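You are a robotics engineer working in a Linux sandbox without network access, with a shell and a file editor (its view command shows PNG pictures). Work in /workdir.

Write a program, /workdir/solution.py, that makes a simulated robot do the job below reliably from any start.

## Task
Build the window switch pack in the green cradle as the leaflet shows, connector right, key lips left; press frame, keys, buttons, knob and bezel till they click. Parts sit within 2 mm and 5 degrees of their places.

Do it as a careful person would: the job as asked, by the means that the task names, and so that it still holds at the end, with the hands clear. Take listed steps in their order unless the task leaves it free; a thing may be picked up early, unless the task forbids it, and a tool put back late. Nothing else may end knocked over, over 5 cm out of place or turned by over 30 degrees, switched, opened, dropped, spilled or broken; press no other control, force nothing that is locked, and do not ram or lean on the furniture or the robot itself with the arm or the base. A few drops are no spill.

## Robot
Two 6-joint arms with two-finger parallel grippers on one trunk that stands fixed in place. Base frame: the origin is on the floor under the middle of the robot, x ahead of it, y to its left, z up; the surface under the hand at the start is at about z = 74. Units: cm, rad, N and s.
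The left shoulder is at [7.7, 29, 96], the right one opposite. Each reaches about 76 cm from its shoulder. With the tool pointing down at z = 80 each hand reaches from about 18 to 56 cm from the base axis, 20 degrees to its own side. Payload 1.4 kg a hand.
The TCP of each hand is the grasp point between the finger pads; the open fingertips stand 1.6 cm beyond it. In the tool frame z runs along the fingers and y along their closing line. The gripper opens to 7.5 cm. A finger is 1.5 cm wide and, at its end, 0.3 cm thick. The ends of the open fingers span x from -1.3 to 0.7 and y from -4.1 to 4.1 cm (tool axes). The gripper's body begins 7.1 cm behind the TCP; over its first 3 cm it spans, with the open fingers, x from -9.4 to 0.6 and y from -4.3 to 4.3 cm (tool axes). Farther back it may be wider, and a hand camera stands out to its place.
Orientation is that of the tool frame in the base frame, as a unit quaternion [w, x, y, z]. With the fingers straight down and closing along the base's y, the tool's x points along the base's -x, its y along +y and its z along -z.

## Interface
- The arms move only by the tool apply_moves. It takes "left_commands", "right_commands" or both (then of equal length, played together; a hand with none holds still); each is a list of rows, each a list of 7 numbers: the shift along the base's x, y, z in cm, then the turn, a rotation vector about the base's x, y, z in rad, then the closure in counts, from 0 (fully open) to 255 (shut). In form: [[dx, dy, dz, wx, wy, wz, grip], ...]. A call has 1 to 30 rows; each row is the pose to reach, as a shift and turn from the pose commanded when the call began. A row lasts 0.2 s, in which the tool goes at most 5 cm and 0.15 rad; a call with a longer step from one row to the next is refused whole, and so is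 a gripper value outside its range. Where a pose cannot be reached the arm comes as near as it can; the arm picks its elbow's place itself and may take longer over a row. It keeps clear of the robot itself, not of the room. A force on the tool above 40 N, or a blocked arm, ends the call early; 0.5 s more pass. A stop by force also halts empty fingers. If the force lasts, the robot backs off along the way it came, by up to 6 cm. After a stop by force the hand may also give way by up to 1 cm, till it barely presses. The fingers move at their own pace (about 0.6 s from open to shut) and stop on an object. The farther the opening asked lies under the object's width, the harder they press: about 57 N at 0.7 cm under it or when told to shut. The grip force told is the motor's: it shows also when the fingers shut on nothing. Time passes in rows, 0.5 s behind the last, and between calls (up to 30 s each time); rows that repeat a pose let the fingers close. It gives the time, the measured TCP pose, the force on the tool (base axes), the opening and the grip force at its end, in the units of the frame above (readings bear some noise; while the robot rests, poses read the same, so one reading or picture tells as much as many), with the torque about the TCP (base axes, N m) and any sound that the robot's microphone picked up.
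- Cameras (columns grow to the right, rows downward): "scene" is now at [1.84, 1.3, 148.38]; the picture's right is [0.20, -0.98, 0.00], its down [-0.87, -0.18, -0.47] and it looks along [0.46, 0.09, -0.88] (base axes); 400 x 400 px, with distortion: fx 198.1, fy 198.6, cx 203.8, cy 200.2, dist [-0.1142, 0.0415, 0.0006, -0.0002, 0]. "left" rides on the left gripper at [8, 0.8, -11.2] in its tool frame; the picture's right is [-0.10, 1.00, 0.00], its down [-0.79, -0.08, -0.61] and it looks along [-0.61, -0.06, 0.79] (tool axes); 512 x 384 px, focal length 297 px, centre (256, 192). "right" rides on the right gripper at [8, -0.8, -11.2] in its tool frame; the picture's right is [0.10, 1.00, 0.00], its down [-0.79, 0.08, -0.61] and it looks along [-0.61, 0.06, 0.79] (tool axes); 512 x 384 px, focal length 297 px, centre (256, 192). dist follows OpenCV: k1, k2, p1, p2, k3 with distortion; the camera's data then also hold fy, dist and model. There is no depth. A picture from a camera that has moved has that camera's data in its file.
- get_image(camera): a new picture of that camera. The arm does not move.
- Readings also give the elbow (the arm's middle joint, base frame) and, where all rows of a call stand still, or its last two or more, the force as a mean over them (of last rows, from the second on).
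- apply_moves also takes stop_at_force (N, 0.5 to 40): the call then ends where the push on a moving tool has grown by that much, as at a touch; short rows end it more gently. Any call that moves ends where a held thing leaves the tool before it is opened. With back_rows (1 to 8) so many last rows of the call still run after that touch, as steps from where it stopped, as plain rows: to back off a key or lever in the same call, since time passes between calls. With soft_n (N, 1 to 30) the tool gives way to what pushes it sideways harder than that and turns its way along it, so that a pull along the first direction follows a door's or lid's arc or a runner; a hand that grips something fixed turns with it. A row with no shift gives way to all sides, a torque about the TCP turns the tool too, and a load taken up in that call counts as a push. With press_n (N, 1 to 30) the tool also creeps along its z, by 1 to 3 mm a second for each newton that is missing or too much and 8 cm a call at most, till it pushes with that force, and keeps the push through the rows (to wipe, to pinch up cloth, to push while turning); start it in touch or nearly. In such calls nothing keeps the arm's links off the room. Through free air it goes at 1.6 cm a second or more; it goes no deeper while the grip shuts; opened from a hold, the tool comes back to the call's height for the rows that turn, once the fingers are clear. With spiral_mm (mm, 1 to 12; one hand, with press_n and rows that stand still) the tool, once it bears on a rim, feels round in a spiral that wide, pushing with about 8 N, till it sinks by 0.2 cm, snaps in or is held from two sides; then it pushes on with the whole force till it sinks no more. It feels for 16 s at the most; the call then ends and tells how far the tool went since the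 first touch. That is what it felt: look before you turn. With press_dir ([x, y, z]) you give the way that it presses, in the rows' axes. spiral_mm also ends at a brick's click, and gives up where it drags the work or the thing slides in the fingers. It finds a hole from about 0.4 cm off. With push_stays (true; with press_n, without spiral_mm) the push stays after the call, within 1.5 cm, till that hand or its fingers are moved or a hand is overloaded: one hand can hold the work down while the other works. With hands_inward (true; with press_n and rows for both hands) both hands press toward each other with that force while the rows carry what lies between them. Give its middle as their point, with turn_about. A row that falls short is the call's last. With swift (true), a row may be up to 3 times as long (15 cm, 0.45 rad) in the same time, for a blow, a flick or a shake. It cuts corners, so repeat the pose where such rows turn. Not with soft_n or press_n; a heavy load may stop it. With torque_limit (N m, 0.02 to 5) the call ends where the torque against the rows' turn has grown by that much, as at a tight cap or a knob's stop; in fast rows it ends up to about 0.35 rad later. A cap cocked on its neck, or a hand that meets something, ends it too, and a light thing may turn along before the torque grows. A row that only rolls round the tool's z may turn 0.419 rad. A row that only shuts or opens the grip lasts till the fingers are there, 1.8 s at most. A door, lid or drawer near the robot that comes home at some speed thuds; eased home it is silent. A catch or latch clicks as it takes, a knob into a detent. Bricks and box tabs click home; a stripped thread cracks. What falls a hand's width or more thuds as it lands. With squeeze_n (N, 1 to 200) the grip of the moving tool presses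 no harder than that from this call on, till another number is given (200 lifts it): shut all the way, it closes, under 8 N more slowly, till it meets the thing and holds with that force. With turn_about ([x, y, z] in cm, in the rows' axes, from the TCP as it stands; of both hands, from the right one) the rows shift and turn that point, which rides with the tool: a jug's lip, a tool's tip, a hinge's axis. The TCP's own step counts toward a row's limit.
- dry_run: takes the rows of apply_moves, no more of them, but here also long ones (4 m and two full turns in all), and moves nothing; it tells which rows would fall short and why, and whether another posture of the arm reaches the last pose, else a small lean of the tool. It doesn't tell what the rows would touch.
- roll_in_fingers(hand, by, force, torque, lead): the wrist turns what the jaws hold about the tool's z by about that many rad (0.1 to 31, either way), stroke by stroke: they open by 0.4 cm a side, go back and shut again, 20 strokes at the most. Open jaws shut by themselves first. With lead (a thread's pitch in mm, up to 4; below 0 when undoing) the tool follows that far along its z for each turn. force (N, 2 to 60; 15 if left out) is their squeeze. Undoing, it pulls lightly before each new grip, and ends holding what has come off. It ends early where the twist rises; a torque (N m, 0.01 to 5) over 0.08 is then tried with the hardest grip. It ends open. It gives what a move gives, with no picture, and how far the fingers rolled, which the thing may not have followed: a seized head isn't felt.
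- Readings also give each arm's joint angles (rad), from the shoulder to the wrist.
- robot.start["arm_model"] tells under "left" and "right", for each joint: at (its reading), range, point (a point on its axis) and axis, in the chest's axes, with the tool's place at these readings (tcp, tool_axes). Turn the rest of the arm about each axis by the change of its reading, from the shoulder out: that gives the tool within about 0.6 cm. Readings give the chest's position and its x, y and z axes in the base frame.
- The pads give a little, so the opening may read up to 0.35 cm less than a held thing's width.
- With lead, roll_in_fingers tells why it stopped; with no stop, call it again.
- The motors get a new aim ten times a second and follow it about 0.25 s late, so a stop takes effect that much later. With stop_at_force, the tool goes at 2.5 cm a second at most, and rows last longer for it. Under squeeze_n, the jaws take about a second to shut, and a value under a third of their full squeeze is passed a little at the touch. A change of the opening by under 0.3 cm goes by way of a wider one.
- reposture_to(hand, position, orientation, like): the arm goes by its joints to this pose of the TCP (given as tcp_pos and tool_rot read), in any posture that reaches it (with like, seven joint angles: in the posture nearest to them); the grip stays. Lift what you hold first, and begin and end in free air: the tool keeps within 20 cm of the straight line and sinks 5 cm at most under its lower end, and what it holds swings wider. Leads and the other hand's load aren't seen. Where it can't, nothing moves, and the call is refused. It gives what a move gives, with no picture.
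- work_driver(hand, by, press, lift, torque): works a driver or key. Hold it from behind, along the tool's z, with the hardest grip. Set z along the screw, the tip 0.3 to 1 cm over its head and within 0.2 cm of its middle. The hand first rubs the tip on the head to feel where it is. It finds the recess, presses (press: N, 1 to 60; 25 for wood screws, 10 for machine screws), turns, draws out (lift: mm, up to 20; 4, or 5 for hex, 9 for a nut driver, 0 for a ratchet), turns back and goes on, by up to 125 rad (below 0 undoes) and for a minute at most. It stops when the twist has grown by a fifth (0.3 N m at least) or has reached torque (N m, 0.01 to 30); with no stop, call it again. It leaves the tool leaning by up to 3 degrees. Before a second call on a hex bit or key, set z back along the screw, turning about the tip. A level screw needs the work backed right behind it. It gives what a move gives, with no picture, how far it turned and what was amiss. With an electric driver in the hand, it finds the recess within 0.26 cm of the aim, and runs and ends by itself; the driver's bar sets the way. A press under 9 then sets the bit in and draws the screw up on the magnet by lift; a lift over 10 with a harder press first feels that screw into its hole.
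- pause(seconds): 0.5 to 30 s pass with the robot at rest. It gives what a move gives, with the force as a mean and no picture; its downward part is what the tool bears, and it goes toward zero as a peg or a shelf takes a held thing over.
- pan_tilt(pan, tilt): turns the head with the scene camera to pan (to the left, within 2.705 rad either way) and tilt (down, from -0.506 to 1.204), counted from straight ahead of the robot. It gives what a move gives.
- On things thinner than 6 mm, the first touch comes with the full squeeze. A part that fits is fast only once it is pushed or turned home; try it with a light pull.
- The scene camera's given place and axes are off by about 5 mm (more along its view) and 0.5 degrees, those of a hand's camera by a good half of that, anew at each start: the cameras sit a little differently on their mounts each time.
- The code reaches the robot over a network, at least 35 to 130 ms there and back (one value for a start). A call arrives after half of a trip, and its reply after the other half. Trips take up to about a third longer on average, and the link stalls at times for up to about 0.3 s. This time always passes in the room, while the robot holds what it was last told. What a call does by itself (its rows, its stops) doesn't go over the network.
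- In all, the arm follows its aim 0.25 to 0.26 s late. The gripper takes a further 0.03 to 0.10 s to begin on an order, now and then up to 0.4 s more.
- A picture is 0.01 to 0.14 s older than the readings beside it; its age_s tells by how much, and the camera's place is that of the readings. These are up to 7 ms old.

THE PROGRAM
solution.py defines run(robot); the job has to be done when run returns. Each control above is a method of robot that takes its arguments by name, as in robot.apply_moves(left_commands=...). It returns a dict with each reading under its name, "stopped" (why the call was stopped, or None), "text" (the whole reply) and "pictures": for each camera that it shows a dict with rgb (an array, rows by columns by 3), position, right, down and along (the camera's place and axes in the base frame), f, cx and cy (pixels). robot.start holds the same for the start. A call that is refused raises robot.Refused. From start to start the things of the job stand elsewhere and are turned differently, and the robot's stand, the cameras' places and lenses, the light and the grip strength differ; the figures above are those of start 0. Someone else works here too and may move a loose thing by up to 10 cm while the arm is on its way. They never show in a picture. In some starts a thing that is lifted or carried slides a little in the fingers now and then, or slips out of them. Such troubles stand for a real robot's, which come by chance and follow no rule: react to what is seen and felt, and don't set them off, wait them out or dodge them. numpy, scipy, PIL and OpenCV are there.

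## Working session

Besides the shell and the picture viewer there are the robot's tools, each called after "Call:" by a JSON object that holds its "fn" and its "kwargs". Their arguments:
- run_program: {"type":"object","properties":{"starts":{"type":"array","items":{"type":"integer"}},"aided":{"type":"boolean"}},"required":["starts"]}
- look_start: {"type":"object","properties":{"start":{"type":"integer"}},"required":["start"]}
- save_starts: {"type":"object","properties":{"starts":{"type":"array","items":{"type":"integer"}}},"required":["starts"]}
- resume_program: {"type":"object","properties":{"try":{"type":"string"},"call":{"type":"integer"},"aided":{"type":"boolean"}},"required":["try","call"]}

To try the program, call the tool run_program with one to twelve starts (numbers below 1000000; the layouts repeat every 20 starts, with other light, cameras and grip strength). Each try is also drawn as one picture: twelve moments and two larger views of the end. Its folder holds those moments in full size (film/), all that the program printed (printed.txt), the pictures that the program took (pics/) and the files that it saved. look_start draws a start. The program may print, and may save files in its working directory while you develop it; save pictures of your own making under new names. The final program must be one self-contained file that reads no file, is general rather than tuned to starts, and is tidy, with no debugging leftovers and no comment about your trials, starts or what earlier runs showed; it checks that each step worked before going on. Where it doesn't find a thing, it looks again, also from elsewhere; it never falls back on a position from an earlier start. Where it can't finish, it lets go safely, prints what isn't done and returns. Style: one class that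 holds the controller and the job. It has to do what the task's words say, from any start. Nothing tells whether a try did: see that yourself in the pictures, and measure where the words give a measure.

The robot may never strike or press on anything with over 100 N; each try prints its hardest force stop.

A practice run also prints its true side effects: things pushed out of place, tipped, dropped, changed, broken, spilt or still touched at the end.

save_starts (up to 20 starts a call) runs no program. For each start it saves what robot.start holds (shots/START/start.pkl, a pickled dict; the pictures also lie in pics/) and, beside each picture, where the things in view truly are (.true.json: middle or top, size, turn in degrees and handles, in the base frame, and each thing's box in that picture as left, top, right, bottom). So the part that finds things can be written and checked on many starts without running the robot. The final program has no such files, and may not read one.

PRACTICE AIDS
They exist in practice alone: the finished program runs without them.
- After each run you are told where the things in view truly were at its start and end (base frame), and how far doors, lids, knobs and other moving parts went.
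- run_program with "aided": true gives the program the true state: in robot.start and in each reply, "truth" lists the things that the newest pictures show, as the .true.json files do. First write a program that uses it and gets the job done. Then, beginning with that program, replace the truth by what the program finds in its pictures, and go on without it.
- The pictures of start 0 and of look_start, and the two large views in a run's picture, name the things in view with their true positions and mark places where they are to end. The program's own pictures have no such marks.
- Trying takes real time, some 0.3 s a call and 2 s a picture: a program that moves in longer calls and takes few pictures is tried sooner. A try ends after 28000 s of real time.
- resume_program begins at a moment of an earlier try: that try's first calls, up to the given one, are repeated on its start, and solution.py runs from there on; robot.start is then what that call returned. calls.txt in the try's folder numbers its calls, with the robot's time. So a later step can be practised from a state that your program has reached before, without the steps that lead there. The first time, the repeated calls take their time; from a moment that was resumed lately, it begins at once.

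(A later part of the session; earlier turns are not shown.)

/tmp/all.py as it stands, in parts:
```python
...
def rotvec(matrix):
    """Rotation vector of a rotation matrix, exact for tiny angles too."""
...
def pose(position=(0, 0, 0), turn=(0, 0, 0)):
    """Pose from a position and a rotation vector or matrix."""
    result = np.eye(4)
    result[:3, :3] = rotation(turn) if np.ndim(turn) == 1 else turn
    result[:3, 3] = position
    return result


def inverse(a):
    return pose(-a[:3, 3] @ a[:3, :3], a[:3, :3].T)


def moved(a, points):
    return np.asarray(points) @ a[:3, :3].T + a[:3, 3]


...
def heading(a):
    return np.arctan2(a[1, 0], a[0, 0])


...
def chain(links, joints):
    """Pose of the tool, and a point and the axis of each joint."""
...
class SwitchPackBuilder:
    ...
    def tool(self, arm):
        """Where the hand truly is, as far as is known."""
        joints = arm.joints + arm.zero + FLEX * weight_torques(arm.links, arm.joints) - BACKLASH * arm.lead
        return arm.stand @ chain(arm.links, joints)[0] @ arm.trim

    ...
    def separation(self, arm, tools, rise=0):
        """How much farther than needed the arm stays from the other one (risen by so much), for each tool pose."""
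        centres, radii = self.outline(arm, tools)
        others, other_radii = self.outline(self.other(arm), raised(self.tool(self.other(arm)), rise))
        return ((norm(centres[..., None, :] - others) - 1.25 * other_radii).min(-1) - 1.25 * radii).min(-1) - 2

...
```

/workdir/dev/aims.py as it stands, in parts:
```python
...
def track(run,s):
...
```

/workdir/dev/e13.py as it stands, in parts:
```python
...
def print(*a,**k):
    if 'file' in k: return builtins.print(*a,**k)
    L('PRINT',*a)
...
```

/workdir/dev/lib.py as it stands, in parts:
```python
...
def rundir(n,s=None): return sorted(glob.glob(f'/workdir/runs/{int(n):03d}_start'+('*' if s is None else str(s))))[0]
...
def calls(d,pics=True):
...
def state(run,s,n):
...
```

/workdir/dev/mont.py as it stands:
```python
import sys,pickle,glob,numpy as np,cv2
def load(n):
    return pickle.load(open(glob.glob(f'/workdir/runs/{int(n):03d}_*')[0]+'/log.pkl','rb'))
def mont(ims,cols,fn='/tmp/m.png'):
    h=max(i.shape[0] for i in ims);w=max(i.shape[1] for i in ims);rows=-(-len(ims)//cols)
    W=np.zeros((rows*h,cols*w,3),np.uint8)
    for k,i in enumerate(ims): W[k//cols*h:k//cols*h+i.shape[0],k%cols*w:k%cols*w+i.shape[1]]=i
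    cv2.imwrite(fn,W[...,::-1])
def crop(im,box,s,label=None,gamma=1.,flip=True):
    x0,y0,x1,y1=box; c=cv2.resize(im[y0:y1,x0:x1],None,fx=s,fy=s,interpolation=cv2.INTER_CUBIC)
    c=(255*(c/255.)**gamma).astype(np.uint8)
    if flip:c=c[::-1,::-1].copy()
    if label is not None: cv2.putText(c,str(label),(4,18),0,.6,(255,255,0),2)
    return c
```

```bash
cd /workdir/dev; cat > t.py <<'EOF'
from aims import *
for s in (0,4,9,13):
    for n,b,a,q0,A,r in track(16,s):
        if a.joints[2]<.88 and len(A)!=3: print(s,a.name[0],n,len(A),a.joints[1:5],'mv',((a.joints-q0)*1e3).round()[1:4],'lastaim',((A[-1]-A[max(len(A)-6,0)])*1e3).round()[1:4],'lag',((A[-1]-a.joints)*1e3).round()[1:4],r[a.name+'_ft_force'])
EOF
python3 t.py | head -70
```

```text
0 l 6 15 [1.06 0.87 1.24 1.2 ] mv [1219. -966. -120.] lastaim [ 254. -331.  101.] lag [15. -2.  2.] [-8.8, 1.5, -0.9]
0 r 15 16 [1.06 0.79 1.18 1.28] mv [ 1220. -1044.  -190.] lastaim [ 279. -401.  128.] lag [ 28. -17.   6.] [-7.5, -2.8, -1.0]
0 r 17 24 [1.12 0.76 0.78 1.53] mv [  62.  -35. -396.] lastaim [-38.  95. -92.] lag [-44.  31. -27.] [7.2, 5.8, -1.0]
0 r 19 7 [1.07 0.77 0.93 1.63] mv [-50.  16. 154.] lastaim [ 67. -82. 108.] lag [ 27. -16.  14.] [-3.7, -7.5, 0.2]
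0 r 21 11 [1.07 0.75 0.89 1.46] mv [  3. -25. -43.] lastaim [  80. -156.   59.] lag [ 23. -15.  12.] [-7.9, -4.3, -1.0]
0 l 180 23 [1.09 0.88 1.26 1.83] mv [ 294. -553.  733.] lastaim [ 17.  70. -78.] lag [29.  3. -5.] [0.5, -0.3, 1.9]
0 l 182 6 [1.12 0.88 1.23 1.82] mv [ 27.   2. -28.] lastaim [ 21.   3. -22.] lag [27.  8. -8.] [0.3, 0.2, 2.1]
0 l 186 5 [1.12 0.87 1.24 1.81] mv [-27. -16.  38.] lastaim [-16. -17.  33.] lag [-29. -20.  12.] [0.0, 0.9, -2.9]
4 l 6 16 [1.14 0.71 1.32 1.2 ] mv [ 1296. -1128.   -38.] lastaim [ 262. -370.  127.] lag [ 22. -11.   3.] [-8.0, 0.6, -0.5]
4 l 8 12 [1.11 0.7  1.22 1.77] mv [-26. -15. -97.] lastaim [-24.  50. -57.] lag [-44.  26. -16.] [8.2, -3.5, 0.4]
4 l 10 8 [1.01 0.84 1.31 1.57] mv [-101.  145.   92.] lastaim [-34.  47.  41.] lag [-26.  -4.  10.] [5.5, -0.7, -0.1]
4 r 19 18 [1.05 0.79 1.29 1.82] mv [ -60. -140.  815.] lastaim [-18.  35.  59.] lag [-25.  -2.  17.] [4.8, 4.8, -0.5]
4 r 21 22 [1.04 0.68 1.44 1.61] mv [ -10. -106.  154.] lastaim [-10.  32.  -6.] lag [-33.  13. -12.] [2.0, 2.1, -0.2]
4 l 261 18 [1.08 0.88 1.02 1.98] mv [ 196. -331.  -16.] lastaim [  55. -101.   16.] lag [17. -4.  8.] [-5.0, 1.3, 0.2]
4 l 262 17 [1.2  0.75 0.94 2.22] mv [ 120. -127.  -80.] lastaim [ 83.  43. -60.] lag [ 13.  30. -22.] [-2.0, 0.6, 2.8]
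4 l 264 6 [1.23 0.75 0.93 2.23] mv [ 31.   1. -10.] lastaim [ 19.   7. -14.] lag [ 17.  19. -18.] [-2.6, 1.5, 1.2]
4 l 265 5 [1.25 0.76 0.9  2.23] mv [ 24.   7. -30.] lastaim [  8.  10. -26.] lag [ 11.  18. -13.] [1.8, -0.4, 1.5]
4 l 266 5 [1.25 0.76 0.89 2.23] mv [ 0.  1. -3.] lastaim [0. 0. 0.] lag [10.  5. -0.] [-5.3, 2.5, 0.8]
4 l 267 5 [1.24 0.73 0.94 2.23] mv [-14. -32.  45.] lastaim [-16. -16.  31.] lag [-47.   0.   4.] [0.5, -0.3, -2.1]
4 r 305 15 [1.21 0.86 0.32 1.67] mv [ 624. -844.  281.] lastaim [ 40.  31. -71.] lag [ 26.  14. -17.] [0.6, -0.4, 1.6]
4 r 307 6 [1.24 0.85 0.3  1.69] mv [ 30.  -5. -23.] lastaim [ 23. -21. -16.] lag [ 23.   3. -23.] [-5.4, -3.2, 1.5]
4 r 308 6 [1.26 0.86 0.26 1.69] mv [ 20.   8. -31.] lastaim [ 16.  15. -20.] lag [ 27.  11. -14.] [0.2, -0.3, 2.1]
4 r 309 4 [1.26 0.86 0.26 1.69] mv [ 4. -1. -4.] lastaim [ 2. -0.  0.] lag [31.  0. -2.] [-0.1, 0.0, 2.1]
4 r 310 5 [1.26 0.86 0.26 1.69] mv [ 0. -1. -1.] lastaim [0. 0. 0.] lag [11.  7. -6.] [0.1, 0.4, 1.4]
4 r 311 5 [1.24 0.85 0.31 1.69] mv [-26. -12.  55.] lastaim [-22. -29.  26.] lag [-38.  -8.   3.] [-0.3, -0.7, -2.6]
4 l 385 14 [1.29 0.72 0.32 1.14] mv [  661. -1046.   182.] lastaim [ 26.  18. -44.] lag [ 24.  19. -16.] [0.4, -0.2, 0.5]
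4 l 387 6 [1.31 0.74 0.28 1.14] mv [ 15.  22. -41.] lastaim [ 15.  13. -28.] lag [ 24.  19. -14.] [0.3, 0.6, 2.1]
4 l 388 6 [1.34 0.74 0.27 1.15] mv [ 29.   1. -12.] lastaim [ 21.  -7. -16.] lag [ 23.   5. -23.] [-4.5, 3.6, 2.4]
4 l 389 5 [1.34 0.74 0.27 1.15] mv [-0. -0. -2.] lastaim [0. 0. 0.] lag [11.  3. -5.] [-2.6, 2.0, 1.4]
4 l 390 5 [1.31 0.74 0.31 1.15] mv [-28.  -0.  47.] lastaim [-23. -12.  24.] lag [-43.  -3.   4.] [0.3, -0.4, -2.8]
4 r 473 14 [1.28 0.8  0.27 1.39] mv [ 545. -627.  -86.] lastaim [ 37.  15. -52.] lag [ 28.  -1. -17.] [-2.9, -1.4, 1.0]
4 r 475 5 [1.3  0.82 0.22 1.4 ] mv [ 14.  21. -51.] lastaim [ 10.   5. -27.] lag [ 23.   8. -11.] [0.2, -0.3, 2.4]
4 r 476 5 [1.33 0.78 0.22 1.41] mv [ 37. -38.  -4.] lastaim [ 20. -29.  -8.] lag [ 15.   8. -27.] [-8.8, -1.6, 1.4]
4 r 478 5 [1.33 0.79 0.23 1.4 ] mv [ 0. -0. -0.] lastaim [0. 0. 0.] lag [ 8. -4.  6.] [-3.7, -1.3, 0.7]
4 r 479 5 [1.3  0.79 0.27 1.4 ] mv [-28.   4.  41.] lastaim [-24.   7.  23.] lag [-38.   5.  11.] [3.9, 0.3, -1.9]
4 l 521 17 [1.16 0.84 0.75 2.08] mv [ 315. -449.  187.] lastaim [ 21.  37. -58.] lag [ 20.  20. -15.] [0.8, 0.7, 1.5]
4 l 523 6 [1.19 0.86 0.71 2.09] mv [ 29.  28. -40.] lastaim [ 17.  14. -29.] lag [17. -3. -1.] [-5.1, 6.2, 0.4]
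4 l 524 4 [1.2  0.85 0.7  2.1 ] mv [ 14. -13. -18.] lastaim [  9.  -7. -11.] lag [ 24. -17.  -8.] [-6.0, 7.4, 1.7]
4 l 525 5 [1.22 0.85 0.7  2.1 ] mv [12. -1.  1.] lastaim [ 3.  0. -0.] lag [21.  1. -5.] [-5.2, 5.2, 2.5]
4 l 526 5 [1.22 0.83 0.7  2.1 ] mv [ -0. -19.   7.] lastaim [0. 0. 0.] lag [ 11.  13. -12.] [-4.6, 5.9, 1.2]
4 l 527 5 [1.2  0.8  0.76 2.1 ] mv [-19. -33.  53.] lastaim [-17. -14.  31.] lag [-44.  -2.   0.] [0.0, 1.2, -2.7]
4 l 558 11 [1.36 0.43 1.49 1.64] mv [  804. -1600.  1547.] lastaim [ 390. -701.  514.] lag [ 61. -24.   7.] [-3.8, 1.5, 6.5]
4 l 559 2 [1.37 0.41 1.5  1.65] mv [  3. -13.  10.] lastaim [-30.  12.  -3.] lag [ -3.  13. -10.] [5.5, -2.1, 3.5]
4 l 560 10 [1.36 0.43 1.49 1.65] mv [ -2.  14. -12.] lastaim [ 30.  10. -40.] lag [ 81.  20. -49.] [-3.2, 0.5, 9.5]
4 l 562 9 [1.36 0.43 1.49 1.65] mv [0. 0. 0.] lastaim [-218.  245. -123.] lag [ 19.  56. -51.] [-1.9, 0.9, 9.7]
4 l 564 9 [1.36 0.43 1.49 1.65] mv [ 0. -0.  0.] lastaim [-137.   79.  -39.] lag [-27.  60. -37.] [-1.7, 1.0, 9.9]
4 l 566 9 [1.36 0.43 1.49 1.65] mv [0. 0. 0.] lastaim [-100.    5.   -3.] lag [-57.  32.  -8.] [-1.5, 1.4, 9.5]
4 l 568 9 [1.37 0.43 1.49 1.65] mv [ 0. -1.  0.] lastaim [-59. -75.  37.] lag [-64. -43.  45.] [-0.9, 1.5, 10.5]
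4 l 570 9 [1.37 0.43 1.49 1.65] mv [0. 0. 0.] lastaim [  -1. -189.   94.] lag [ -35. -188.  133.] [-2.1, 0.8, 9.6]
4 l 572 9 [1.37 0.43 1.49 1.65] mv [0. 0. 0.] lastaim [-46. -94.  43.] lag [ -77. -188.  146.] [-1.0, -0.6, 10.1]
4 l 574 9 [1.37 0.43 1.49 1.65] mv [0. 0. 0.] lastaim [-90.   0.  -7.] lag [-117. -188.  158.] [-0.9, 0.5, 10.7]
4 l 576 9 [1.37 0.43 1.49 1.65] mv [-0. -0. -0.] lastaim [-87.   0. -10.] lag [-157. -188.  169.] [-2.0, 0.7, 9.8]
4 l 577 9 [1.37 0.43 1.49 1.65] mv [0. 0. 0.] lastaim [-84.   0. -12.] lag [-195. -188.  179.] [-1.2, 1.5, 10.5]
9 r 15 16 [1.03 0.86 1.14 1.28] mv [1186. -968. -223.] lastaim [ 263. -366.  110.] lag [21. -8.  2.] [-6.6, -4.3, -0.2]
9 r 17 19 [1.11 0.74 0.84 1.73] mv [  80. -122. -301.] lastaim [-15.  47. -73.] lag [-32.   3.  -9.] [7.1, 6.2, 0.3]
9 r 19 8 [1.13 0.69 0.84 1.88] mv [ 24. -42.  -1.] lastaim [ 106. -112.   58.] lag [13. 11. -8.] [1.0, 2.4, 0.8]
9 r 21 11 [1.05 0.72 0.96 1.5 ] mv [-77.  29. 119.] lastaim [  62. -142.   98.] lag [22. -7.  7.] [-7.1, -3.4, -1.1]
13 l 8 11 [1.04 0.85 1.18 1.81] mv [  78. -194.   22.] lastaim [ 13. -12. -22.] lag [ 23. -16.  -8.] [-5.6, 2.7, 0.6]
13 l 14 14 [1.01 0.83 1.35 1.26] mv [ 441. -874.  788.] lastaim [ 107. -209.  168.] lag [ 23. -16.   7.] [-8.4, 2.7, -1.2]
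13 l 16 10 [1.06 0.86 1.28 1.62] mv [ 56.  29. -72.] lastaim [ 14.  19. -30.] lag [21. 10. -6.] [0.1, 0.2, 1.1]
13 r 19 16 [1.15 0.72 1.17 1.21] mv [ 1314. -1123.  -191.] lastaim [ 301. -440.  146.] lag [ 25. -13.   6.] [-9.4, -4.3, -0.5]
13 r 21 20 [1.12 0.76 0.85 1.67] mv [ -35.   36. -326.] lastaim [-31.  75. -81.] lag [-35.   8. -14.] [6.5, 5.9, 0.3]
13 r 23 8 [1.17 0.68 0.89 1.9 ] mv [ 57. -75.  41.] lastaim [  60. -121.   68.] lag [ 29. -21.  17.] [-6.1, -7.5, 0.0]
13 r 25 11 [1.01 0.82 1.03 1.55] mv [-162.  138.  143.] lastaim [ 104. -120.  105.] lag [ 20. -10.   8.] [-7.3, -2.9, -0.8]
13 r 36 4 [1.02 0.82 1.03 1.55] mv [-1.  3. -2.] lastaim [0. 0. 0.] lag [ 25. -19.  15.] [-2.4, -0.8, 0.8]
13 l 59 12 [0.9  0.83 1.08 1.63] mv [  56. -543.  381.] lastaim [  59. -235.  141.] lag [ 26. -22.  20.] [-6.5, 1.8, -2.1]
13 r 63 9 [0.85 0.87 1.11 1.49] mv [-173.   57.   77.] lastaim [  61. -105.   80.] lag [ 27. -22.  16.] [-5.0, -4.7, -2.0]
13 r 65 12 [0.99 0.8  0.76 1.7 ] mv [ 139.  -63. -346.] lastaim [ 113. -158.    5.] lag [ 27. -18.  -2.] [-3.8, -1.3, 0.5]
13 r 83 16 [1.15 0.81 0.33 1.48] mv [ 1318. -1048. -1070.] lastaim [ 309. -410.   29.] lag [ 27. -21.   1.] [-9.5, -2.3, 0.7]
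13 l 85 17 [1.03 0.72 0.72 1.59] mv [ 359. -466. -526.] lastaim [  81. -107.  -63.] lag [ 16.   1. -29.] [-8.2, 3.3, -2.2]Exception ignored on flushing sys.stdout:
BrokenPipeError: [Errno 32] Broken pipe
```

```bash
cd /workdir/dev; cat > t.py <<'EOF'
from aims import *
for s in (0,1,4,9,11,13):
  lo=[]
  for n,b,a,q0,A,r in track(16,s):
    T=np.array([chain(a.links,q)[0] for q in A]);S=b.separation(a,T)
    if s==0 and 265<n<274: print(n,a.name,S.round(1))
    if any('other arm' in str(v) for k,v in r.items() if k!='text'): break
    if S.min()<0: lo.append((n,round(float(S.min()),1)))
  print(s,lo[:30])
EOF
python3 t.py
```

```text
266 right [ 2.1  5.6  8.9 12.4 16.8 19.  19.9 20.3 20.5 20.5 20.5 20.5]
268 right [20.4 20.  19.8 19.8 19.7 19.7 19.7]
269 right [19.7 20.  20.2 20.3 20.3]
270 right [20.1 20.1 20.1 20.1 20.1]
271 right [19.7 19.4 19.3 19.2 19.2]
273 right [18.9 18.4 18.2 18.1 16.4 13.1  9.9  6.9  3.8  1.  -1.  -1.3 -1.2 -0.5 -0.1  0.5  0.7  0.8  0.8  0.8]
0 [(97, -0.6), (100, -0.5), (101, -0.5), (104, -0.4), (107, -0.4), (108, -0.2), (109, -0.1), (110, -0.0), (214, -0.7), (253, -0.1)]
1 [(269, -0.0)]
4 [(67, -0.0), (88, -0.0), (192, -0.1), (193, -0.5), (236, -0.6), (239, -0.5), (240, -0.3), (241, -0.2), (244, -0.3), (245, -0.3), (246, -0.3), (249, -0.4), (250, -0.4), (251, -0.4), (252, -0.4), (255, -1.1), (256, -0.6), (257, -0.6), (258, -0.7), (261, -1.0), (270, -0.1), (273, -0.3), (274, -0.2), (286, -0.1), (289, -0.0), (290, -0.2), (291, -0.0), (294, -0.0), (295, -0.2), (298, -0.3)]
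9 [(74, -0.2), (110, -0.2), (132, -0.4), (133, -0.1), (173, -0.2), (295, -0.2), (309, -0.2), (312, -1.8), (314, -0.3), (318, -1.2), (320, -1.7), (337, -0.3), (381, -0.1), (391, -0.6), (396, -0.1), (398, -0.1), (411, -0.9), (412, -0.4), (413, -0.3), (414, -0.3), (415, -0.3), (418, -0.3), (421, -0.7), (422, -0.8), (423, -0.7), (424, -0.6), (425, -0.1), (437, -0.1), (456, -0.1), (519, -0.0)]
11 [(59, -0.3), (67, -0.9), (68, -0.6), (108, -0.0), (171, -0.2), (176, -0.7), (402, -0.1)]
13 [(206, -1.1), (214, -0.4), (275, -0.0), (315, -1.3), (318, -0.5), (321, -0.3), (322, -0.3), (326, -0.0), (327, -0.2), (328, -0.1), (329, -2.0), (454, -0.8), (457, -0.9)]
```

```bash
cd /workdir/dev; cat > t.py <<'EOF'
from lib import *
for s in (0,1,4,9,11,13):
    C=calls(rundir(16,s),False);M=[c[1] for c in C if c[0]=='mark' and c[1]['tag']=='look'];b=state(16,s,1)
    print(s,C[0][2]['chest position'],*[np.r_[m['bench'][:2,3],np.degrees(heading(m['bench']))].round(1) for m in (M[0],M[1],M[3],M[7],M[20],M[-1])],'leaf',M[0]['leaflet'][:2,3],np.degrees(heading(M[0]['leaflet'])).round(),(M[-1]['bench']@M[0]['leaflet']@pose((0,0,15)))[:3,3].round(1),[(x['centre'],x['yaw']) for c in C if c[0]!='mark' for x in c[2].get('truth') or [] if x['name']=='leaflet'][:1])
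    for a,h in zip(b.arms,M[-1]['arms']):
        a.zero,a.joints,a.lead=h['zero'],h['joints'],h['lead'];S=h['hand']@inverse(b.tool(a));print('   ',np.degrees(a.zero).round(1),(moved(S,a.links.base)-a.links.base).round(1),np.degrees(rotvec(S[:3,:3])).round(1))
EOF
python3 t.py
```

```text
0 [0.0, -0.01, 96.0] [ 50.    7.5 -46.7] [ 50.5   7.4 -45.1] [ 50.5   7.4 -45.1] [ 49.9   7.3 -45.7] [ 49.9   7.4 -45.7] [ 49.9   7.4 -45.7] leaf [ 3.5  21.38] -6.0 [73.3 24.3 87.2] [([73.1, 26.0, 87.3], -52.0)]
    [ 0.5  0.3  0.9 -2.4 -0.6  3.5] [-0.3  0.2  0.1] [ 0.  -0.9 -0. ]
    [-0.9  1.  -0.8  2.5  0.5  2.3] [ 0.5 -0.1  0. ] [-0.3 -0.6 -0. ]
1 [-0.01, 0.01, 96.01] [ 46.   -9.8 -90.3] [ 45.9  -9.9 -90.7] [ 45.9  -9.8 -90.4] [ 45.9  -9.7 -90.1] [ 45.9  -9.7 -90.1] [ 45.9  -9.7 -90.1] leaf [-4.   18.95] 4.0 [72.  -5.2 87.2] [([73.0, -5.0, 87.3], -87.0)]
    [ 0.6  0.7 -0.2 -0.   1.5  1.6] [-0.1 -0.  -0.1] [ 0.2 -0.9 -0. ]
    [ 0.1  0.5  0.5 -0.1  1.1  1.1] [ 0.  -0.1 -0. ] [-0.1 -1.2  0. ]
4 [0.01, -0.0, 96.0] [ 53.2  11.3 -45.1] [ 53.3  11.4 -44.9] [ 53.3  11.4 -45. ] [ 53.9  12.  -44.5] [ 53.9  12.  -44.5] [ 53.9  12.  -44.4] leaf [ 3.   22.09] 2.0 [76.4 30.9 87.2] [([76.0, 31.3, 87.3], -43.0)]
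    [-0.8  0.1 -0.4  0.6 -0.5  0.5] [ 0.5 -0.1 -0.1] [ 0.2 -0.1  0.1]
    [ 0.8  0.8 -0.5 -2.9  1.1 -0.3] [-0.6  0.1 -0.1] [-0.  -1.2 -0.2]
9 [-0.01, -0.01, 96.0] [ 49.5   7.8 -43.9] [ 49.4   8.1 -44.7] [ 49.4   8.1 -45.1] [ 49.2   8.  -45.3] [ 49.2   8.  -45.2] [ 49.1   8.  -45.3] leaf [ 1.   18.46] -3.0 [68.2 25.1 87.2] [([69.4, 26.5, 87.3], -48.0)]
    [ 0.3  0.  -0.1  1.4  0.3 -1.3] [-0.2 -0.1 -0.3] [ 0.5 -0.5 -0.1]
    [-0.3  0.6  0.3  2.2 -0.   1.4] [ 0.2 -0.1 -0.1] [-0.5 -0.9  0.1]
11 [0.01, 0.02, 96.0] [ 49.8   7.1 -44.5] [ 49.8   7.6 -45.1] [ 49.9   7.7 -45.3] [ 50.5   8.5 -44.4] [ 50.5   8.6 -44.4] [ 50.5   8.5 -44.5] leaf [ 0.   17.75] 1.0 [67.9 26.4 87.2] [([67.6, 26.8, 87.3], -44.0)]
    [-0.9  0.6  0.2 -0.5 -1.3 -0.5] [0.3 0.1 0. ] [ 0.2 -0.9 -0. ]
    [-0.   0.9 -0.2 -3.  -1.7 -0.2] [-0.3 -0.2  0.2] [-0.2 -1.2  0. ]
13 [0.01, -0.02, 96.0] [ 52.9   4.5 -51.7] [ 49.    6.2 -45.4] [ 51.4   7.1 -47.9] [ 52.    7.  -45.9] [ 51.7   7.2 -45.8] [ 51.6   7.2 -45.8] leaf [ 3.5 18.7] -1.0 [72.7 22.7 87.2] [([71.2, 25.3, 87.3], -47.0)]
    [ 0.3  0.8 -1.4 -3.9 -1.8  6.8] [-0.4  0.4 -0.3] [ 0.5 -1.  -0. ]
    [-0.7  0.4 -0.4 -2.3 -0.1 -0.1] [ 0.2 -0.4 -0.2] [-0.1 -0.7  0. ]
```

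```bash
cd /workdir/dev; wc -l src/*.py *.py; cat src/a_geo.py src/b_shapes.py
```

```text
   151 src/a_geo.py
   203 src/b_shapes.py
   194 src/c_vis.py
   202 src/d_find.py
   149 src/e_kin.py
   245 src/f_move.py
   402 src/g_see.py
    85 src/h_plan.py
   342 src/i_job.py
    19 aims.py
    32 base0.py
    53 base1.py
    79 bundle.py
    16 e1.py
     8 e10.py
    24 e11.py
    25 e12.py
    20 e13.py
    15 e2.py
    15 e3.py
    14 e4.py
    34 e5.py
    21 e6.py
    19 e7.py
    18 e8.py
     7 e9.py
    24 ed.py
    15 fake.py
    14 fing.py
    30 fr.py
     4 fr2.py
    24 held.py
    34 k1.py
    16 k10.py
    22 k11.py
    27 k12.py
    28 k13.py
    18 k2.py
    12 k3.py
    38 k4.py
    35 k5.py
    12 k6.py
    17 k7.py
    17 k8.py
     7 k9.py
    29 kin0.py
    68 lib.py
    26 m1.py
    12 m2.py
    15 m3.py
    14 m4.py
    78 meas.py
    99 models.py
    14 mont.py
    37 pl.py
    17 pt.py
    14 rect0.py
    30 replay.py
    20 show.py
     6 t.py
    18 t1.py
    15 t2.py
    46 tap.py
    15 tr.py
    17 truths.py
  3376 total
"""Builds the window switch pack in its cradle.

Lengths are in cm, angles in rad unless a name or a comment says degrees. A pose is a 4 x 4 matrix. A part's own frame
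has x toward the connector, y toward the pins and z up, with the origin in the middle of its underside.
"""
import contextlib
import functools
import itertools
from types import SimpleNamespace as Record

import cv2
import numpy as np
from numpy.lib.stride_tricks import sliding_window_view
from scipy import fft, ndimage


# ---------------------------------------------------------------------------------------------------------- poses

def rotation(vector):
    return cv2.Rodrigues(np.array(vector, float))[0]


def rotvec(matrix):
    """Rotation vector of a rotation matrix, exact for tiny angles too."""
    half = np.array([matrix[2, 1] - matrix[1, 2], matrix[0, 2] - matrix[2, 0], matrix[1, 0] - matrix[0, 1]]) / 2
    sine, cosine = np.sqrt(half @ half), (np.trace(matrix) - 1) / 2
    if sine > 1e-6:
        return half * np.arctan2(sine, cosine) / sine
    return half if cosine > 0 else cv2.Rodrigues(np.array(matrix))[0].ravel()


def pose(position=(0, 0, 0), turn=(0, 0, 0)):
    """Pose from a position and a rotation vector or matrix."""
    result = np.eye(4)
    result[:3, :3] = rotation(turn) if np.ndim(turn) == 1 else turn
    result[:3, 3] = position
    return result


def inverse(a):
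    return pose(-a[:3, 3] @ a[:3, :3], a[:3, :3].T)


def moved(a, points):
    return np.asarray(points) @ a[:3, :3].T + a[:3, 3]


def carried(poses, points):
    """Like moved, for many poses at once."""
    return points @ np.swapaxes(poses[..., :3, :3], -1, -2) + poses[..., None, :3, 3]


def offset(a, b):
    """Shift and turn that lead from pose a to pose b, in the axes of a."""
    return np.concatenate([(b[:3, 3] - a[:3, 3]) @ a[:3, :3], rotvec(a[:3, :3].T @ b[:3, :3])])


def raised(a, height):
    return pose((0, 0, height)) @ a


def heading(a):
    return np.arctan2(a[1, 0], a[0, 0])


def norm(vectors):
    return np.linalg.norm(vectors, axis=-1)


def unit(vectors):
    return vectors / (norm(vectors)[..., None] + 1e-12)


def squared_up(matrix):
    left, _, right = np.linalg.svd(matrix)
    return left @ right


def quaternion_matrix(quaternion):
    vector = np.array(quaternion[1:], float)
    return rotation(unit(vector) * 2 * np.arctan2(norm(vector), quaternion[0]))


def node(local, parent=None, shape=None, sigma=None, **more):
    """A rigid thing, placed relative to its parent. With sigma (3 shifts, 3 turns) pictures may correct its pose."""
    return Record(local=local, prior=local, parent=parent, shape=shape, sigma=sigma, lit=True, **more)


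def world(thing):
    return thing.local if thing.parent is None else world(thing.parent) @ thing.local


def lineage(thing):
    return [] if thing is None else [thing] + lineage(thing.parent)


def among(thing, things):
    return any(thing is other for other in things)


# --------------------------------------------------------------------------------------------------------- shapes

def solid(lower, upper, colour, probed=True):
    """Convex solid between two rings of points. The edges of a probed one are looked for in pictures."""
    lower, upper = np.array(lower, float), np.array(upper, float)
    corners = np.vstack([lower, upper])
    pairs = [(i, (i + 1) % len(lower)) for i in range(len(lower))]
    faces = [lower, upper] + [np.array([lower[i], lower[j], upper[j], upper[i]]) for i, j in pairs]
    normals = unit(np.array([np.cross(face, np.roll(face, -1, 0)).sum(0) for face in faces]))
    centres = np.array([face.mean(0) for face in faces])
    normals *= np.sign(((centres - corners.mean(0)) * normals).sum(1))[:, None]
    edges = [(upper[i], upper[j]) for i, j in pairs]
    if norm(upper[0] - lower[0]) > 0.03:
        edges += [(lower[i], lower[j]) for i, j in pairs] + list(zip(lower, upper))
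    return Record(corners=corners, normals=normals, levels=(normals * centres).sum(1),
                  colour=np.array(colour, np.float32), edges=edges if probed else [])


def prism(outline, z0, z1, colour, probed=True):
    return solid([(x, y, z0) for x, y in outline], [(x, y, z1) for x, y in outline], colour, probed)


def block(x0, x1, y0, y1, z0, z1, colour, probed=True):
    return prism([(x0, y0), (x1, y0), (x1, y1), (x0, y1)], z0, z1, colour, probed)


def slab(half_x, half_y, z0, z1, colour, x=0.0, y=0.0, probed=True):
    return block(x - half_x, x + half_x, y - half_y, y + half_y, z0, z1, colour, probed)


def disc(x, y, radius, z0, z1, colour, sides=10, probed=True):
    angles = np.arange(sides) * 2 * np.pi / sides
    radius *= 2 / (1 + np.cos(np.pi / sides))
    return prism(np.c_[x + radius * np.cos(angles), y + radius * np.sin(angles)], z0, z1, colour, probed)


def shape_of(solids, piece=0.45):
    """Joins solids, and cuts their edges into the short pieces that are looked for in pictures."""
    starts, steps = [np.zeros((0, 3))], [np.zeros((0, 3))]
    for a, b in (edge for part in solids for edge in part.edges):
        count = max(1, round(norm(b - a) / piece))
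        starts.append(a + (np.arange(count)[:, None] + 0.5) / count * (b - a))
        steps.append(np.tile((b - a) / count, (count, 1)))
    corners = np.vstack([part.corners for part in solids])
    return Record(solids=solids, mids=np.vstack(starts), spans=np.vstack(steps), low=corners.min(0),
                  high=corners.max(0))



def box_corners(shape):
    return np.array(list(itertools.product(*zip(shape.low, shape.high))))

# ------------------------------------------------------------------------------------------- the parts of the job

TABLE = 74.0
PLATE = 0.75
MAT = (80, 160, 205)
BOTH = (1, -1)
CORNERS = list(itertools.product(BOTH, BOTH))
KEY_COLUMN, BUTTON_COLUMN, ROW = 2.1, 5.8, 1.2
PINS = [(4.2, 1.4), (-4.2, 1.4)]


def cradle_shape():
    def wall(x0, x1, y0, y1, cut_x, cut_y):
        foot = [(x0, y0), (x1, y0), (x1, y1), (x0, y1)]
        top = [(x0 + cut_x, y0 + cut_y), (x1, y0 + cut_y), (x1, y1), (x0 + cut_x, y1)]
        green = (55, 115, 65)
        return [prism(foot, 0, 0.46, green), solid([(*p, 0.46) for p in foot], [(*p, 0.63) for p in top], green)]

    solids = [block(-8.37, 9.19, -4.79, 4.79, -PLATE, 0, (125, 125, 125)),
              block(-3.11, 3.11, -4.57, -3.64, 0, 0.04, (210, 210, 200)), *wall(-7.44, -8.03, -3.14, 3.14, -0.13, 0)]
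    for sy in BOTH:
        solids += wall(7.44, 8.03, sy * 1.26, sy * 3.14, 0.13, 0)
    for sx, sy in CORNERS:
        solids += wall(sx * 4.01, sx * 7.44, sy * 2.55, sy * 3.14, 0, sy * 0.13)
        solids.append(disc(0.4 + sx * 7.8, sy * 4.02, 0.38, 0.05, 0.2, (185, 185, 180)))
    return shape_of(solids)


def rack_shape():
    holes = [slab(0.47, 0.47, 0.85, 0.855, (70, 70, 70), x) for x in (-6, -2, 2, 6)]
    return shape_of([slab(7.63, 1.42, 0, 0.85, (185, 187, 187))] + holes)


def rails_shape():
    rails = [slab(0.4, 6.2, 0.25, 1.24, (185, 187, 187), s * 5.2) for s in BOTH]
    return shape_of([slab(6.21, 6.21, 0, 0.25, (110, 110, 110))] + rails)


def rest_shape():
    rails = [slab(0.5, 2.4, 0.2, 0.98, (185, 187, 187), s * 5.2) for s in BOTH]
    return shape_of([slab(5.7, 2.4, 0, 0.2, (110, 110, 110))] + rails)


def housing_shape():
    grey = (60, 58, 60)
    solids = [slab(7.4, 2.5, 0, 0.55, grey), block(7.4, 8.86, -1.13, 1.13, 0, 0.93, (200, 197, 187))]
    solids += [block(sx * 7.24, sx * 7.4, -2.5, 2.5, 0.55, 1.14, grey) for sx in BOTH]
    solids += [block(sx * 1.52, sx * 7.24, sy * 2.35, sy * 2.5, 0.55, 1.14, grey) for sx, sy in CORNERS]
    return shape_of(solids + [disc(x, y, 0.15, 0.55, 1.8, grey, 6, False) for x, y in PINS])


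def board_shape():
    solids = [slab(7.1, 2.2, 0, 0.16, (35, 120, 55))]
    for x, y in PINS:
        solids += [disc(x, y, 0.39, 0.16, 0.165, (205, 210, 200)), disc(x, y, 0.23, 0.16, 0.17, (30, 30, 30), 8)]
    for (sx, sy), x in itertools.product(CORNERS, (KEY_COLUMN, BUTTON_COLUMN)):
        solids.append(disc(sx * x, sy * ROW, 0.425, 0.16, 0.165, (205, 170, 60)))
    return shape_of(solids)


def pad_shape():
    beige = (215, 207, 187)
    solids = [slab(7.11, 2.21, 0, 0.22, beige)] + [disc(x, y, 0.23, 0.22, 0.225, (40, 40, 40), 8) for x, y in PINS]
    for (sx, sy), x in itertools.product(CORNERS, (KEY_COLUMN, BUTTON_COLUMN)):
        solids.append(disc(sx * x, sy * ROW, 0.435, 0.22, 0.45, beige))
    return shape_of(solids)


def frame_shape():
    white = (225, 222, 210)
    solids = [slab(7.4, 2.51, 0, 0.3, white)] + [disc(x, y, 0.22, 0.3, 0.305, (50, 50, 50), 8) for x, y in PINS]
    for sx, sy in CORNERS:
        post, socket = (sx * BUTTON_COLUMN, sy * ROW), (sx * KEY_COLUMN, sy * ROW)
        solids += [slab(0.55, 0.55, 0.3, 0.7, white, *post), slab(0.31, 0.31, 0.7, 1.3, white, *post),
                   slab(0.85, 0.85, 0.3, 0.62, white, *socket), slab(0.67, 0.67, 0.62, 1.09, white, *socket),
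                   slab(0.525, 0.525, 1.09, 1.095, (70, 70, 65), *socket)]
    return shape_of(solids)


def bezel_shape():
    grey = (92, 92, 95)
    solids = [block(-0.6, 0.6, -2.2, 2.2, 1.25, 1.49, grey)]
    for s in BOTH:
        solids += [block(s * 3.59, s * 4.95, -2.2, 2.2, 1.25, 1.49, grey),
                   block(s * 6.61, s * 7.79, -2.2, 2.2, 1.25, 1.49, grey),
                   block(-7.79, 7.79, s * 2.2, s * 2.86, 1.25, 1.49, grey),
                   block(-7.79, 7.79, s * 2.44, s * 2.86, 0, 1.25, grey),
                   block(s * 7.25, s * 7.79, -2.44, 2.44, 0, 1.25, grey)]
    solids += [block(sx * 4.95, sx * 6.61, sy * 2.04, sy * 2.2, 1.25, 1.49, grey) for sx, sy in CORNERS]
    return shape_of(solids)


def pusher_shape():
    rings = [[(sx * half, sy * half, z) for sx, sy in ((1, 1), (-1, 1), (-1, -1), (1, -1))]
             for half, z in ((0.29, 0), (0.395, 0.24), (0.395, 1.84), (0.29, 2))]
    return shape_of([solid(a, b, (235, 135, 65)) for a, b in zip(rings, rings[1:])], 0.35)


def key_shape(cap, mark):
    def section(x, low, top):
        return [(x, s * y, z) for s in BOTH for y, z in ((0.925, low), (0.925, top - 0.15), (0.84, top))[::s]]

    sections = [section(-1.38, 1.53, 1.77), section(-0.27, 1.43, 1.76), section(1.04, 1.38, 1.56)]
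    arrow = prism([(-0.74, 0), (-0.24, -0.33), (-0.24, 0.33)], 1.765, 1.78, mark)
    return shape_of([slab(1.1, 0.93, 0, 1.45, (40, 45, 50)), arrow]
                    + [solid(a, b, cap) for a, b in zip(sections, sections[1:])], 0.35)


def button_shape(colour):
    return shape_of([slab(0.69, 0.69, 0, 1.47, colour)], 0.35)


def knob_shape():
    black = (35, 42, 48)
    return shape_of([disc(0, 0, 0.735, 0, 1.95, black, 14), disc(0, 0, 0.56, 2.04, 2.06, (165, 165, 165), 12)], 0.35)


def finger_shape(side):
    def ring(up, inner, outer):
        back = -FINGER_HALF - 0.85 * (up - FINGER_SECTIONS[0, 0])
        return [(x, side * y, FINGER_END - up) for x, y in ((FINGER_HALF, inner), (FINGER_HALF, outer), (back, outer), (back, inner))]

    rings = [ring(*section) for section in FINGER_SECTIONS]
    return shape_of([solid(a, b, (60, 62, 62), k < 2) for k, (a, b) in enumerate(zip(rings, rings[1:]))])


FINGER_END, FINGER_HALF = 1.62, 0.65
FINGERTIP = np.array([0, 0, FINGER_END - 0.4])
FINGER_SECTIONS = np.array([(0.22, -0.01, 0.268), (2.85, 0.065, 0.753), (6.68, 0.314, 2.33), (8.92, 0.32, 2.33)])
FINGERS = [finger_shape(side) for side in BOTH]
FINGER_SKIN = np.array([(x, y, FINGER_END - up) for up in (0, 0.4, 0.8, 1.3, 2, 2.8, 4, 5.5)
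                        for x in np.linspace(FINGER_HALF, -FINGER_HALF - 0.8 * up, int(3.6 + min(up, 3) * 1.4))
                        for y in (0, np.interp(up, FINGER_SECTIONS[:, 0], FINGER_SECTIONS[:, 2]))])
KNUCKLES = np.array([(x, y * half, z) for x, half, z in ((-9.4, 4.3, -7.1), (9.5, 2, -10)) for y in np.linspace(-1, 1, 5)])
HAND_SPHERES = np.array([(x, y, -8.6, 3.2) for x in (-7, -2) for y in (-3.4, 3.4)]
                        + [(-4.4, 0, -13, 4), (-4.4, 0, -17, 4.5), (3.5, 0, -12.5, 1.6), (8.3, 0, -11.6, 1.9)])
PALM = shape_of([block(-9.4, 0.6, -4.3, 4.3, -9.6, -6.2, (60, 62, 62), False),
                 disc(-4.4, 0, 3, -20, -9.6, (60, 62, 62), 8, False)])
SHAPES = {
    "cradle": cradle_shape(), "rack": rack_shape(), "rails": rails_shape(), "rest": rest_shape(),
    "housing": housing_shape(), "board": board_shape(),
    "pad": pad_shape(), "frame": frame_shape(), "bezel": bezel_shape(), "pusher": pusher_shape(), "knob": knob_shape(),
    "silver key": key_shape((185, 188, 185), (25, 25, 25)), "black key": key_shape((45, 43, 42), (195, 195, 190)),
    "red button": button_shape((185, 50, 45)), "green button": button_shape((55, 145, 75)),
    "blue button": button_shape((55, 85, 175)),
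    "leaflet": shape_of([block(-21.5, 21.5, 0, 12, -1, 30, (205, 200, 188), False)]),
    "chest": shape_of([block(-12, 16.5, -42, 42, 79, 85.3, (60, 60, 60), False)]),
}

STANDS = ["rack", "rails", "rest"]
LONG = ["housing", "board", "pad", "frame", "bezel"]

# The leaflet's steps: the part, the part that guides it, its place, how far over that place it first meets something,
# and whether it clicks.
STEPS = [Record(kind=kind, base=base, seat=pose((x, y, z)), entry=entry, clicks=clicks) for kind, base, x, y, z, entry, clicks in [
    ("housing", "cradle", 0, 0, 0.8, 0.6, False),
    ("board", "housing", 0, 0, 1.38, 1.2, False),
    ("pad", "housing", 0, 0, 1.52, 1.05, False),
    ("frame", "housing", 0, 0, 1.96, 0.6, True),
    *[("pusher", "frame", sx * KEY_COLUMN, sy * ROW, 1.93, 1.1, False) for sx in (-1, 1) for sy in BOTH],
    *[("silver key", "frame", -KEY_COLUMN, sy * ROW, 2.58, 0.55, True) for sy in BOTH],
    *[("black key", "frame", KEY_COLUMN, sy * ROW, 2.58, 0.55, True) for sy in BOTH],
    ("red button", "frame", -BUTTON_COLUMN, -ROW, 2.67, 0.65, True),
    ("knob", "frame", -BUTTON_COLUMN, ROW, 2.67, 0.65, True),
    ("green button", "frame", BUTTON_COLUMN, -ROW, 2.67, 0.65, True),
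    ("blue button", "frame", BUTTON_COLUMN, ROW, 2.67, 0.65, True),
    ("bezel", "frame", 0, 0, 1.7, 1.8, True),
]]

# Where a part is taken from above: x, the directions (degrees from x) that the hand may face, the width between the
# fingers, the height of the top there, and how deep the fingertips go below it. With the first of these it is built in.
ALONG, ACROSS_IT, ALL_ROUND = (0, 180), (90, 270), (0, 90, 180, 270)
HANDLES = {
    "housing": [((-2.5, 2.5), ALONG, 5.0, 1.15, [0.9]), ((-5.8, 5.8), ALONG, 5.0, 1.15, [0.95]),
                ((-7.32,), ACROSS_IT, 0.16, 1.15, [0.55]), ((8.05,), ACROSS_IT, 1.62, 1.15, [0.58])],
    "board": [((0,), ALONG, 4.4, 0.16, [0.6, 0.4, 0.16]), ((-5.8, -3, 3, 5.8), ALONG, 4.4, 0.16, [0.65, 0.16])],
    "pad": [((0,), ALONG, 4.42, 0.22, [0.7, 0.45, 0.22]), ((-5.8, -3, 3, 5.8), ALONG, 4.42, 0.22, [0.7, 0.22])],
    "frame": [((0,), ALONG, 5.0, 0.3, [0.65, 0.3]), ((-4, 4), ALONG, 5.0, 0.3, [0.7, 0.3])],
    "bezel": [((0,), ALONG, 5.72, 1.49, [1.05]), ((-6, -3, 3, 6), ALONG, 5.72, 1.49, [1.2]),
              ((-4.27, 0, 4.27), ACROSS_IT, 1.3, 1.49, [0.9])],
    "pusher": [((0,), ALL_ROUND, 0.8, 2.0, [0.95])],
    "key": [((0,), ALONG, 1.88, 1.76, [1.05])],
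    "button": [((0,), ALL_ROUND, 1.4, 1.47, [1.0])],
    "knob": [((0,), range(0, 360, 15), 1.48, 2.05, [1.15])],
}

# Where a finger may press on a part.
PRESS_SPOTS = {
    "housing": [(x, -0.3, 0.58) for x in (0, -5.5, 5.5)], "board": [(x, 1.0, 0.16) for x in (0, -2.6, 2.6)],
    "pad": [(0, 1.0, 0.22), (-4, -0.3, 0.22), (4, -0.3, 0.22)], "frame": [(x, 0, 0.3) for x in (0, -4.1, 4.1)],
    "bezel": [(x, 0, 1.49) for x in (0, -4.3, 4.2)], "pusher": [(0, 0, 2.0)], "key": [(0, 0, 1.74)],
    "button": [(0, 0, 1.47)], "knob": [(0, 0, 2.05)],
}

# The faces that a small part may lie on, as turns from upright, each with the angle (degrees) after which it looks the same.
ON_SIDE, ON_END, ON_TOP = rotation((np.pi / 2, 0, 0)), rotation((0, np.pi / 2, 0)), rotation((np.pi, 0, 0))
LIES = {
    "pusher": [(np.eye(3), 90), (ON_END, 180)],
    "knob": [(np.eye(3), 15), (ON_END, 360), (ON_TOP, 15)],
    "button": [(np.eye(3), 90), (ON_END, 360), (ON_TOP, 90)],
    "key": [(turn, 360) for turn in (np.eye(3), ON_SIDE, ON_SIDE.T, ON_END, ON_END.T, ON_TOP)],
}
```

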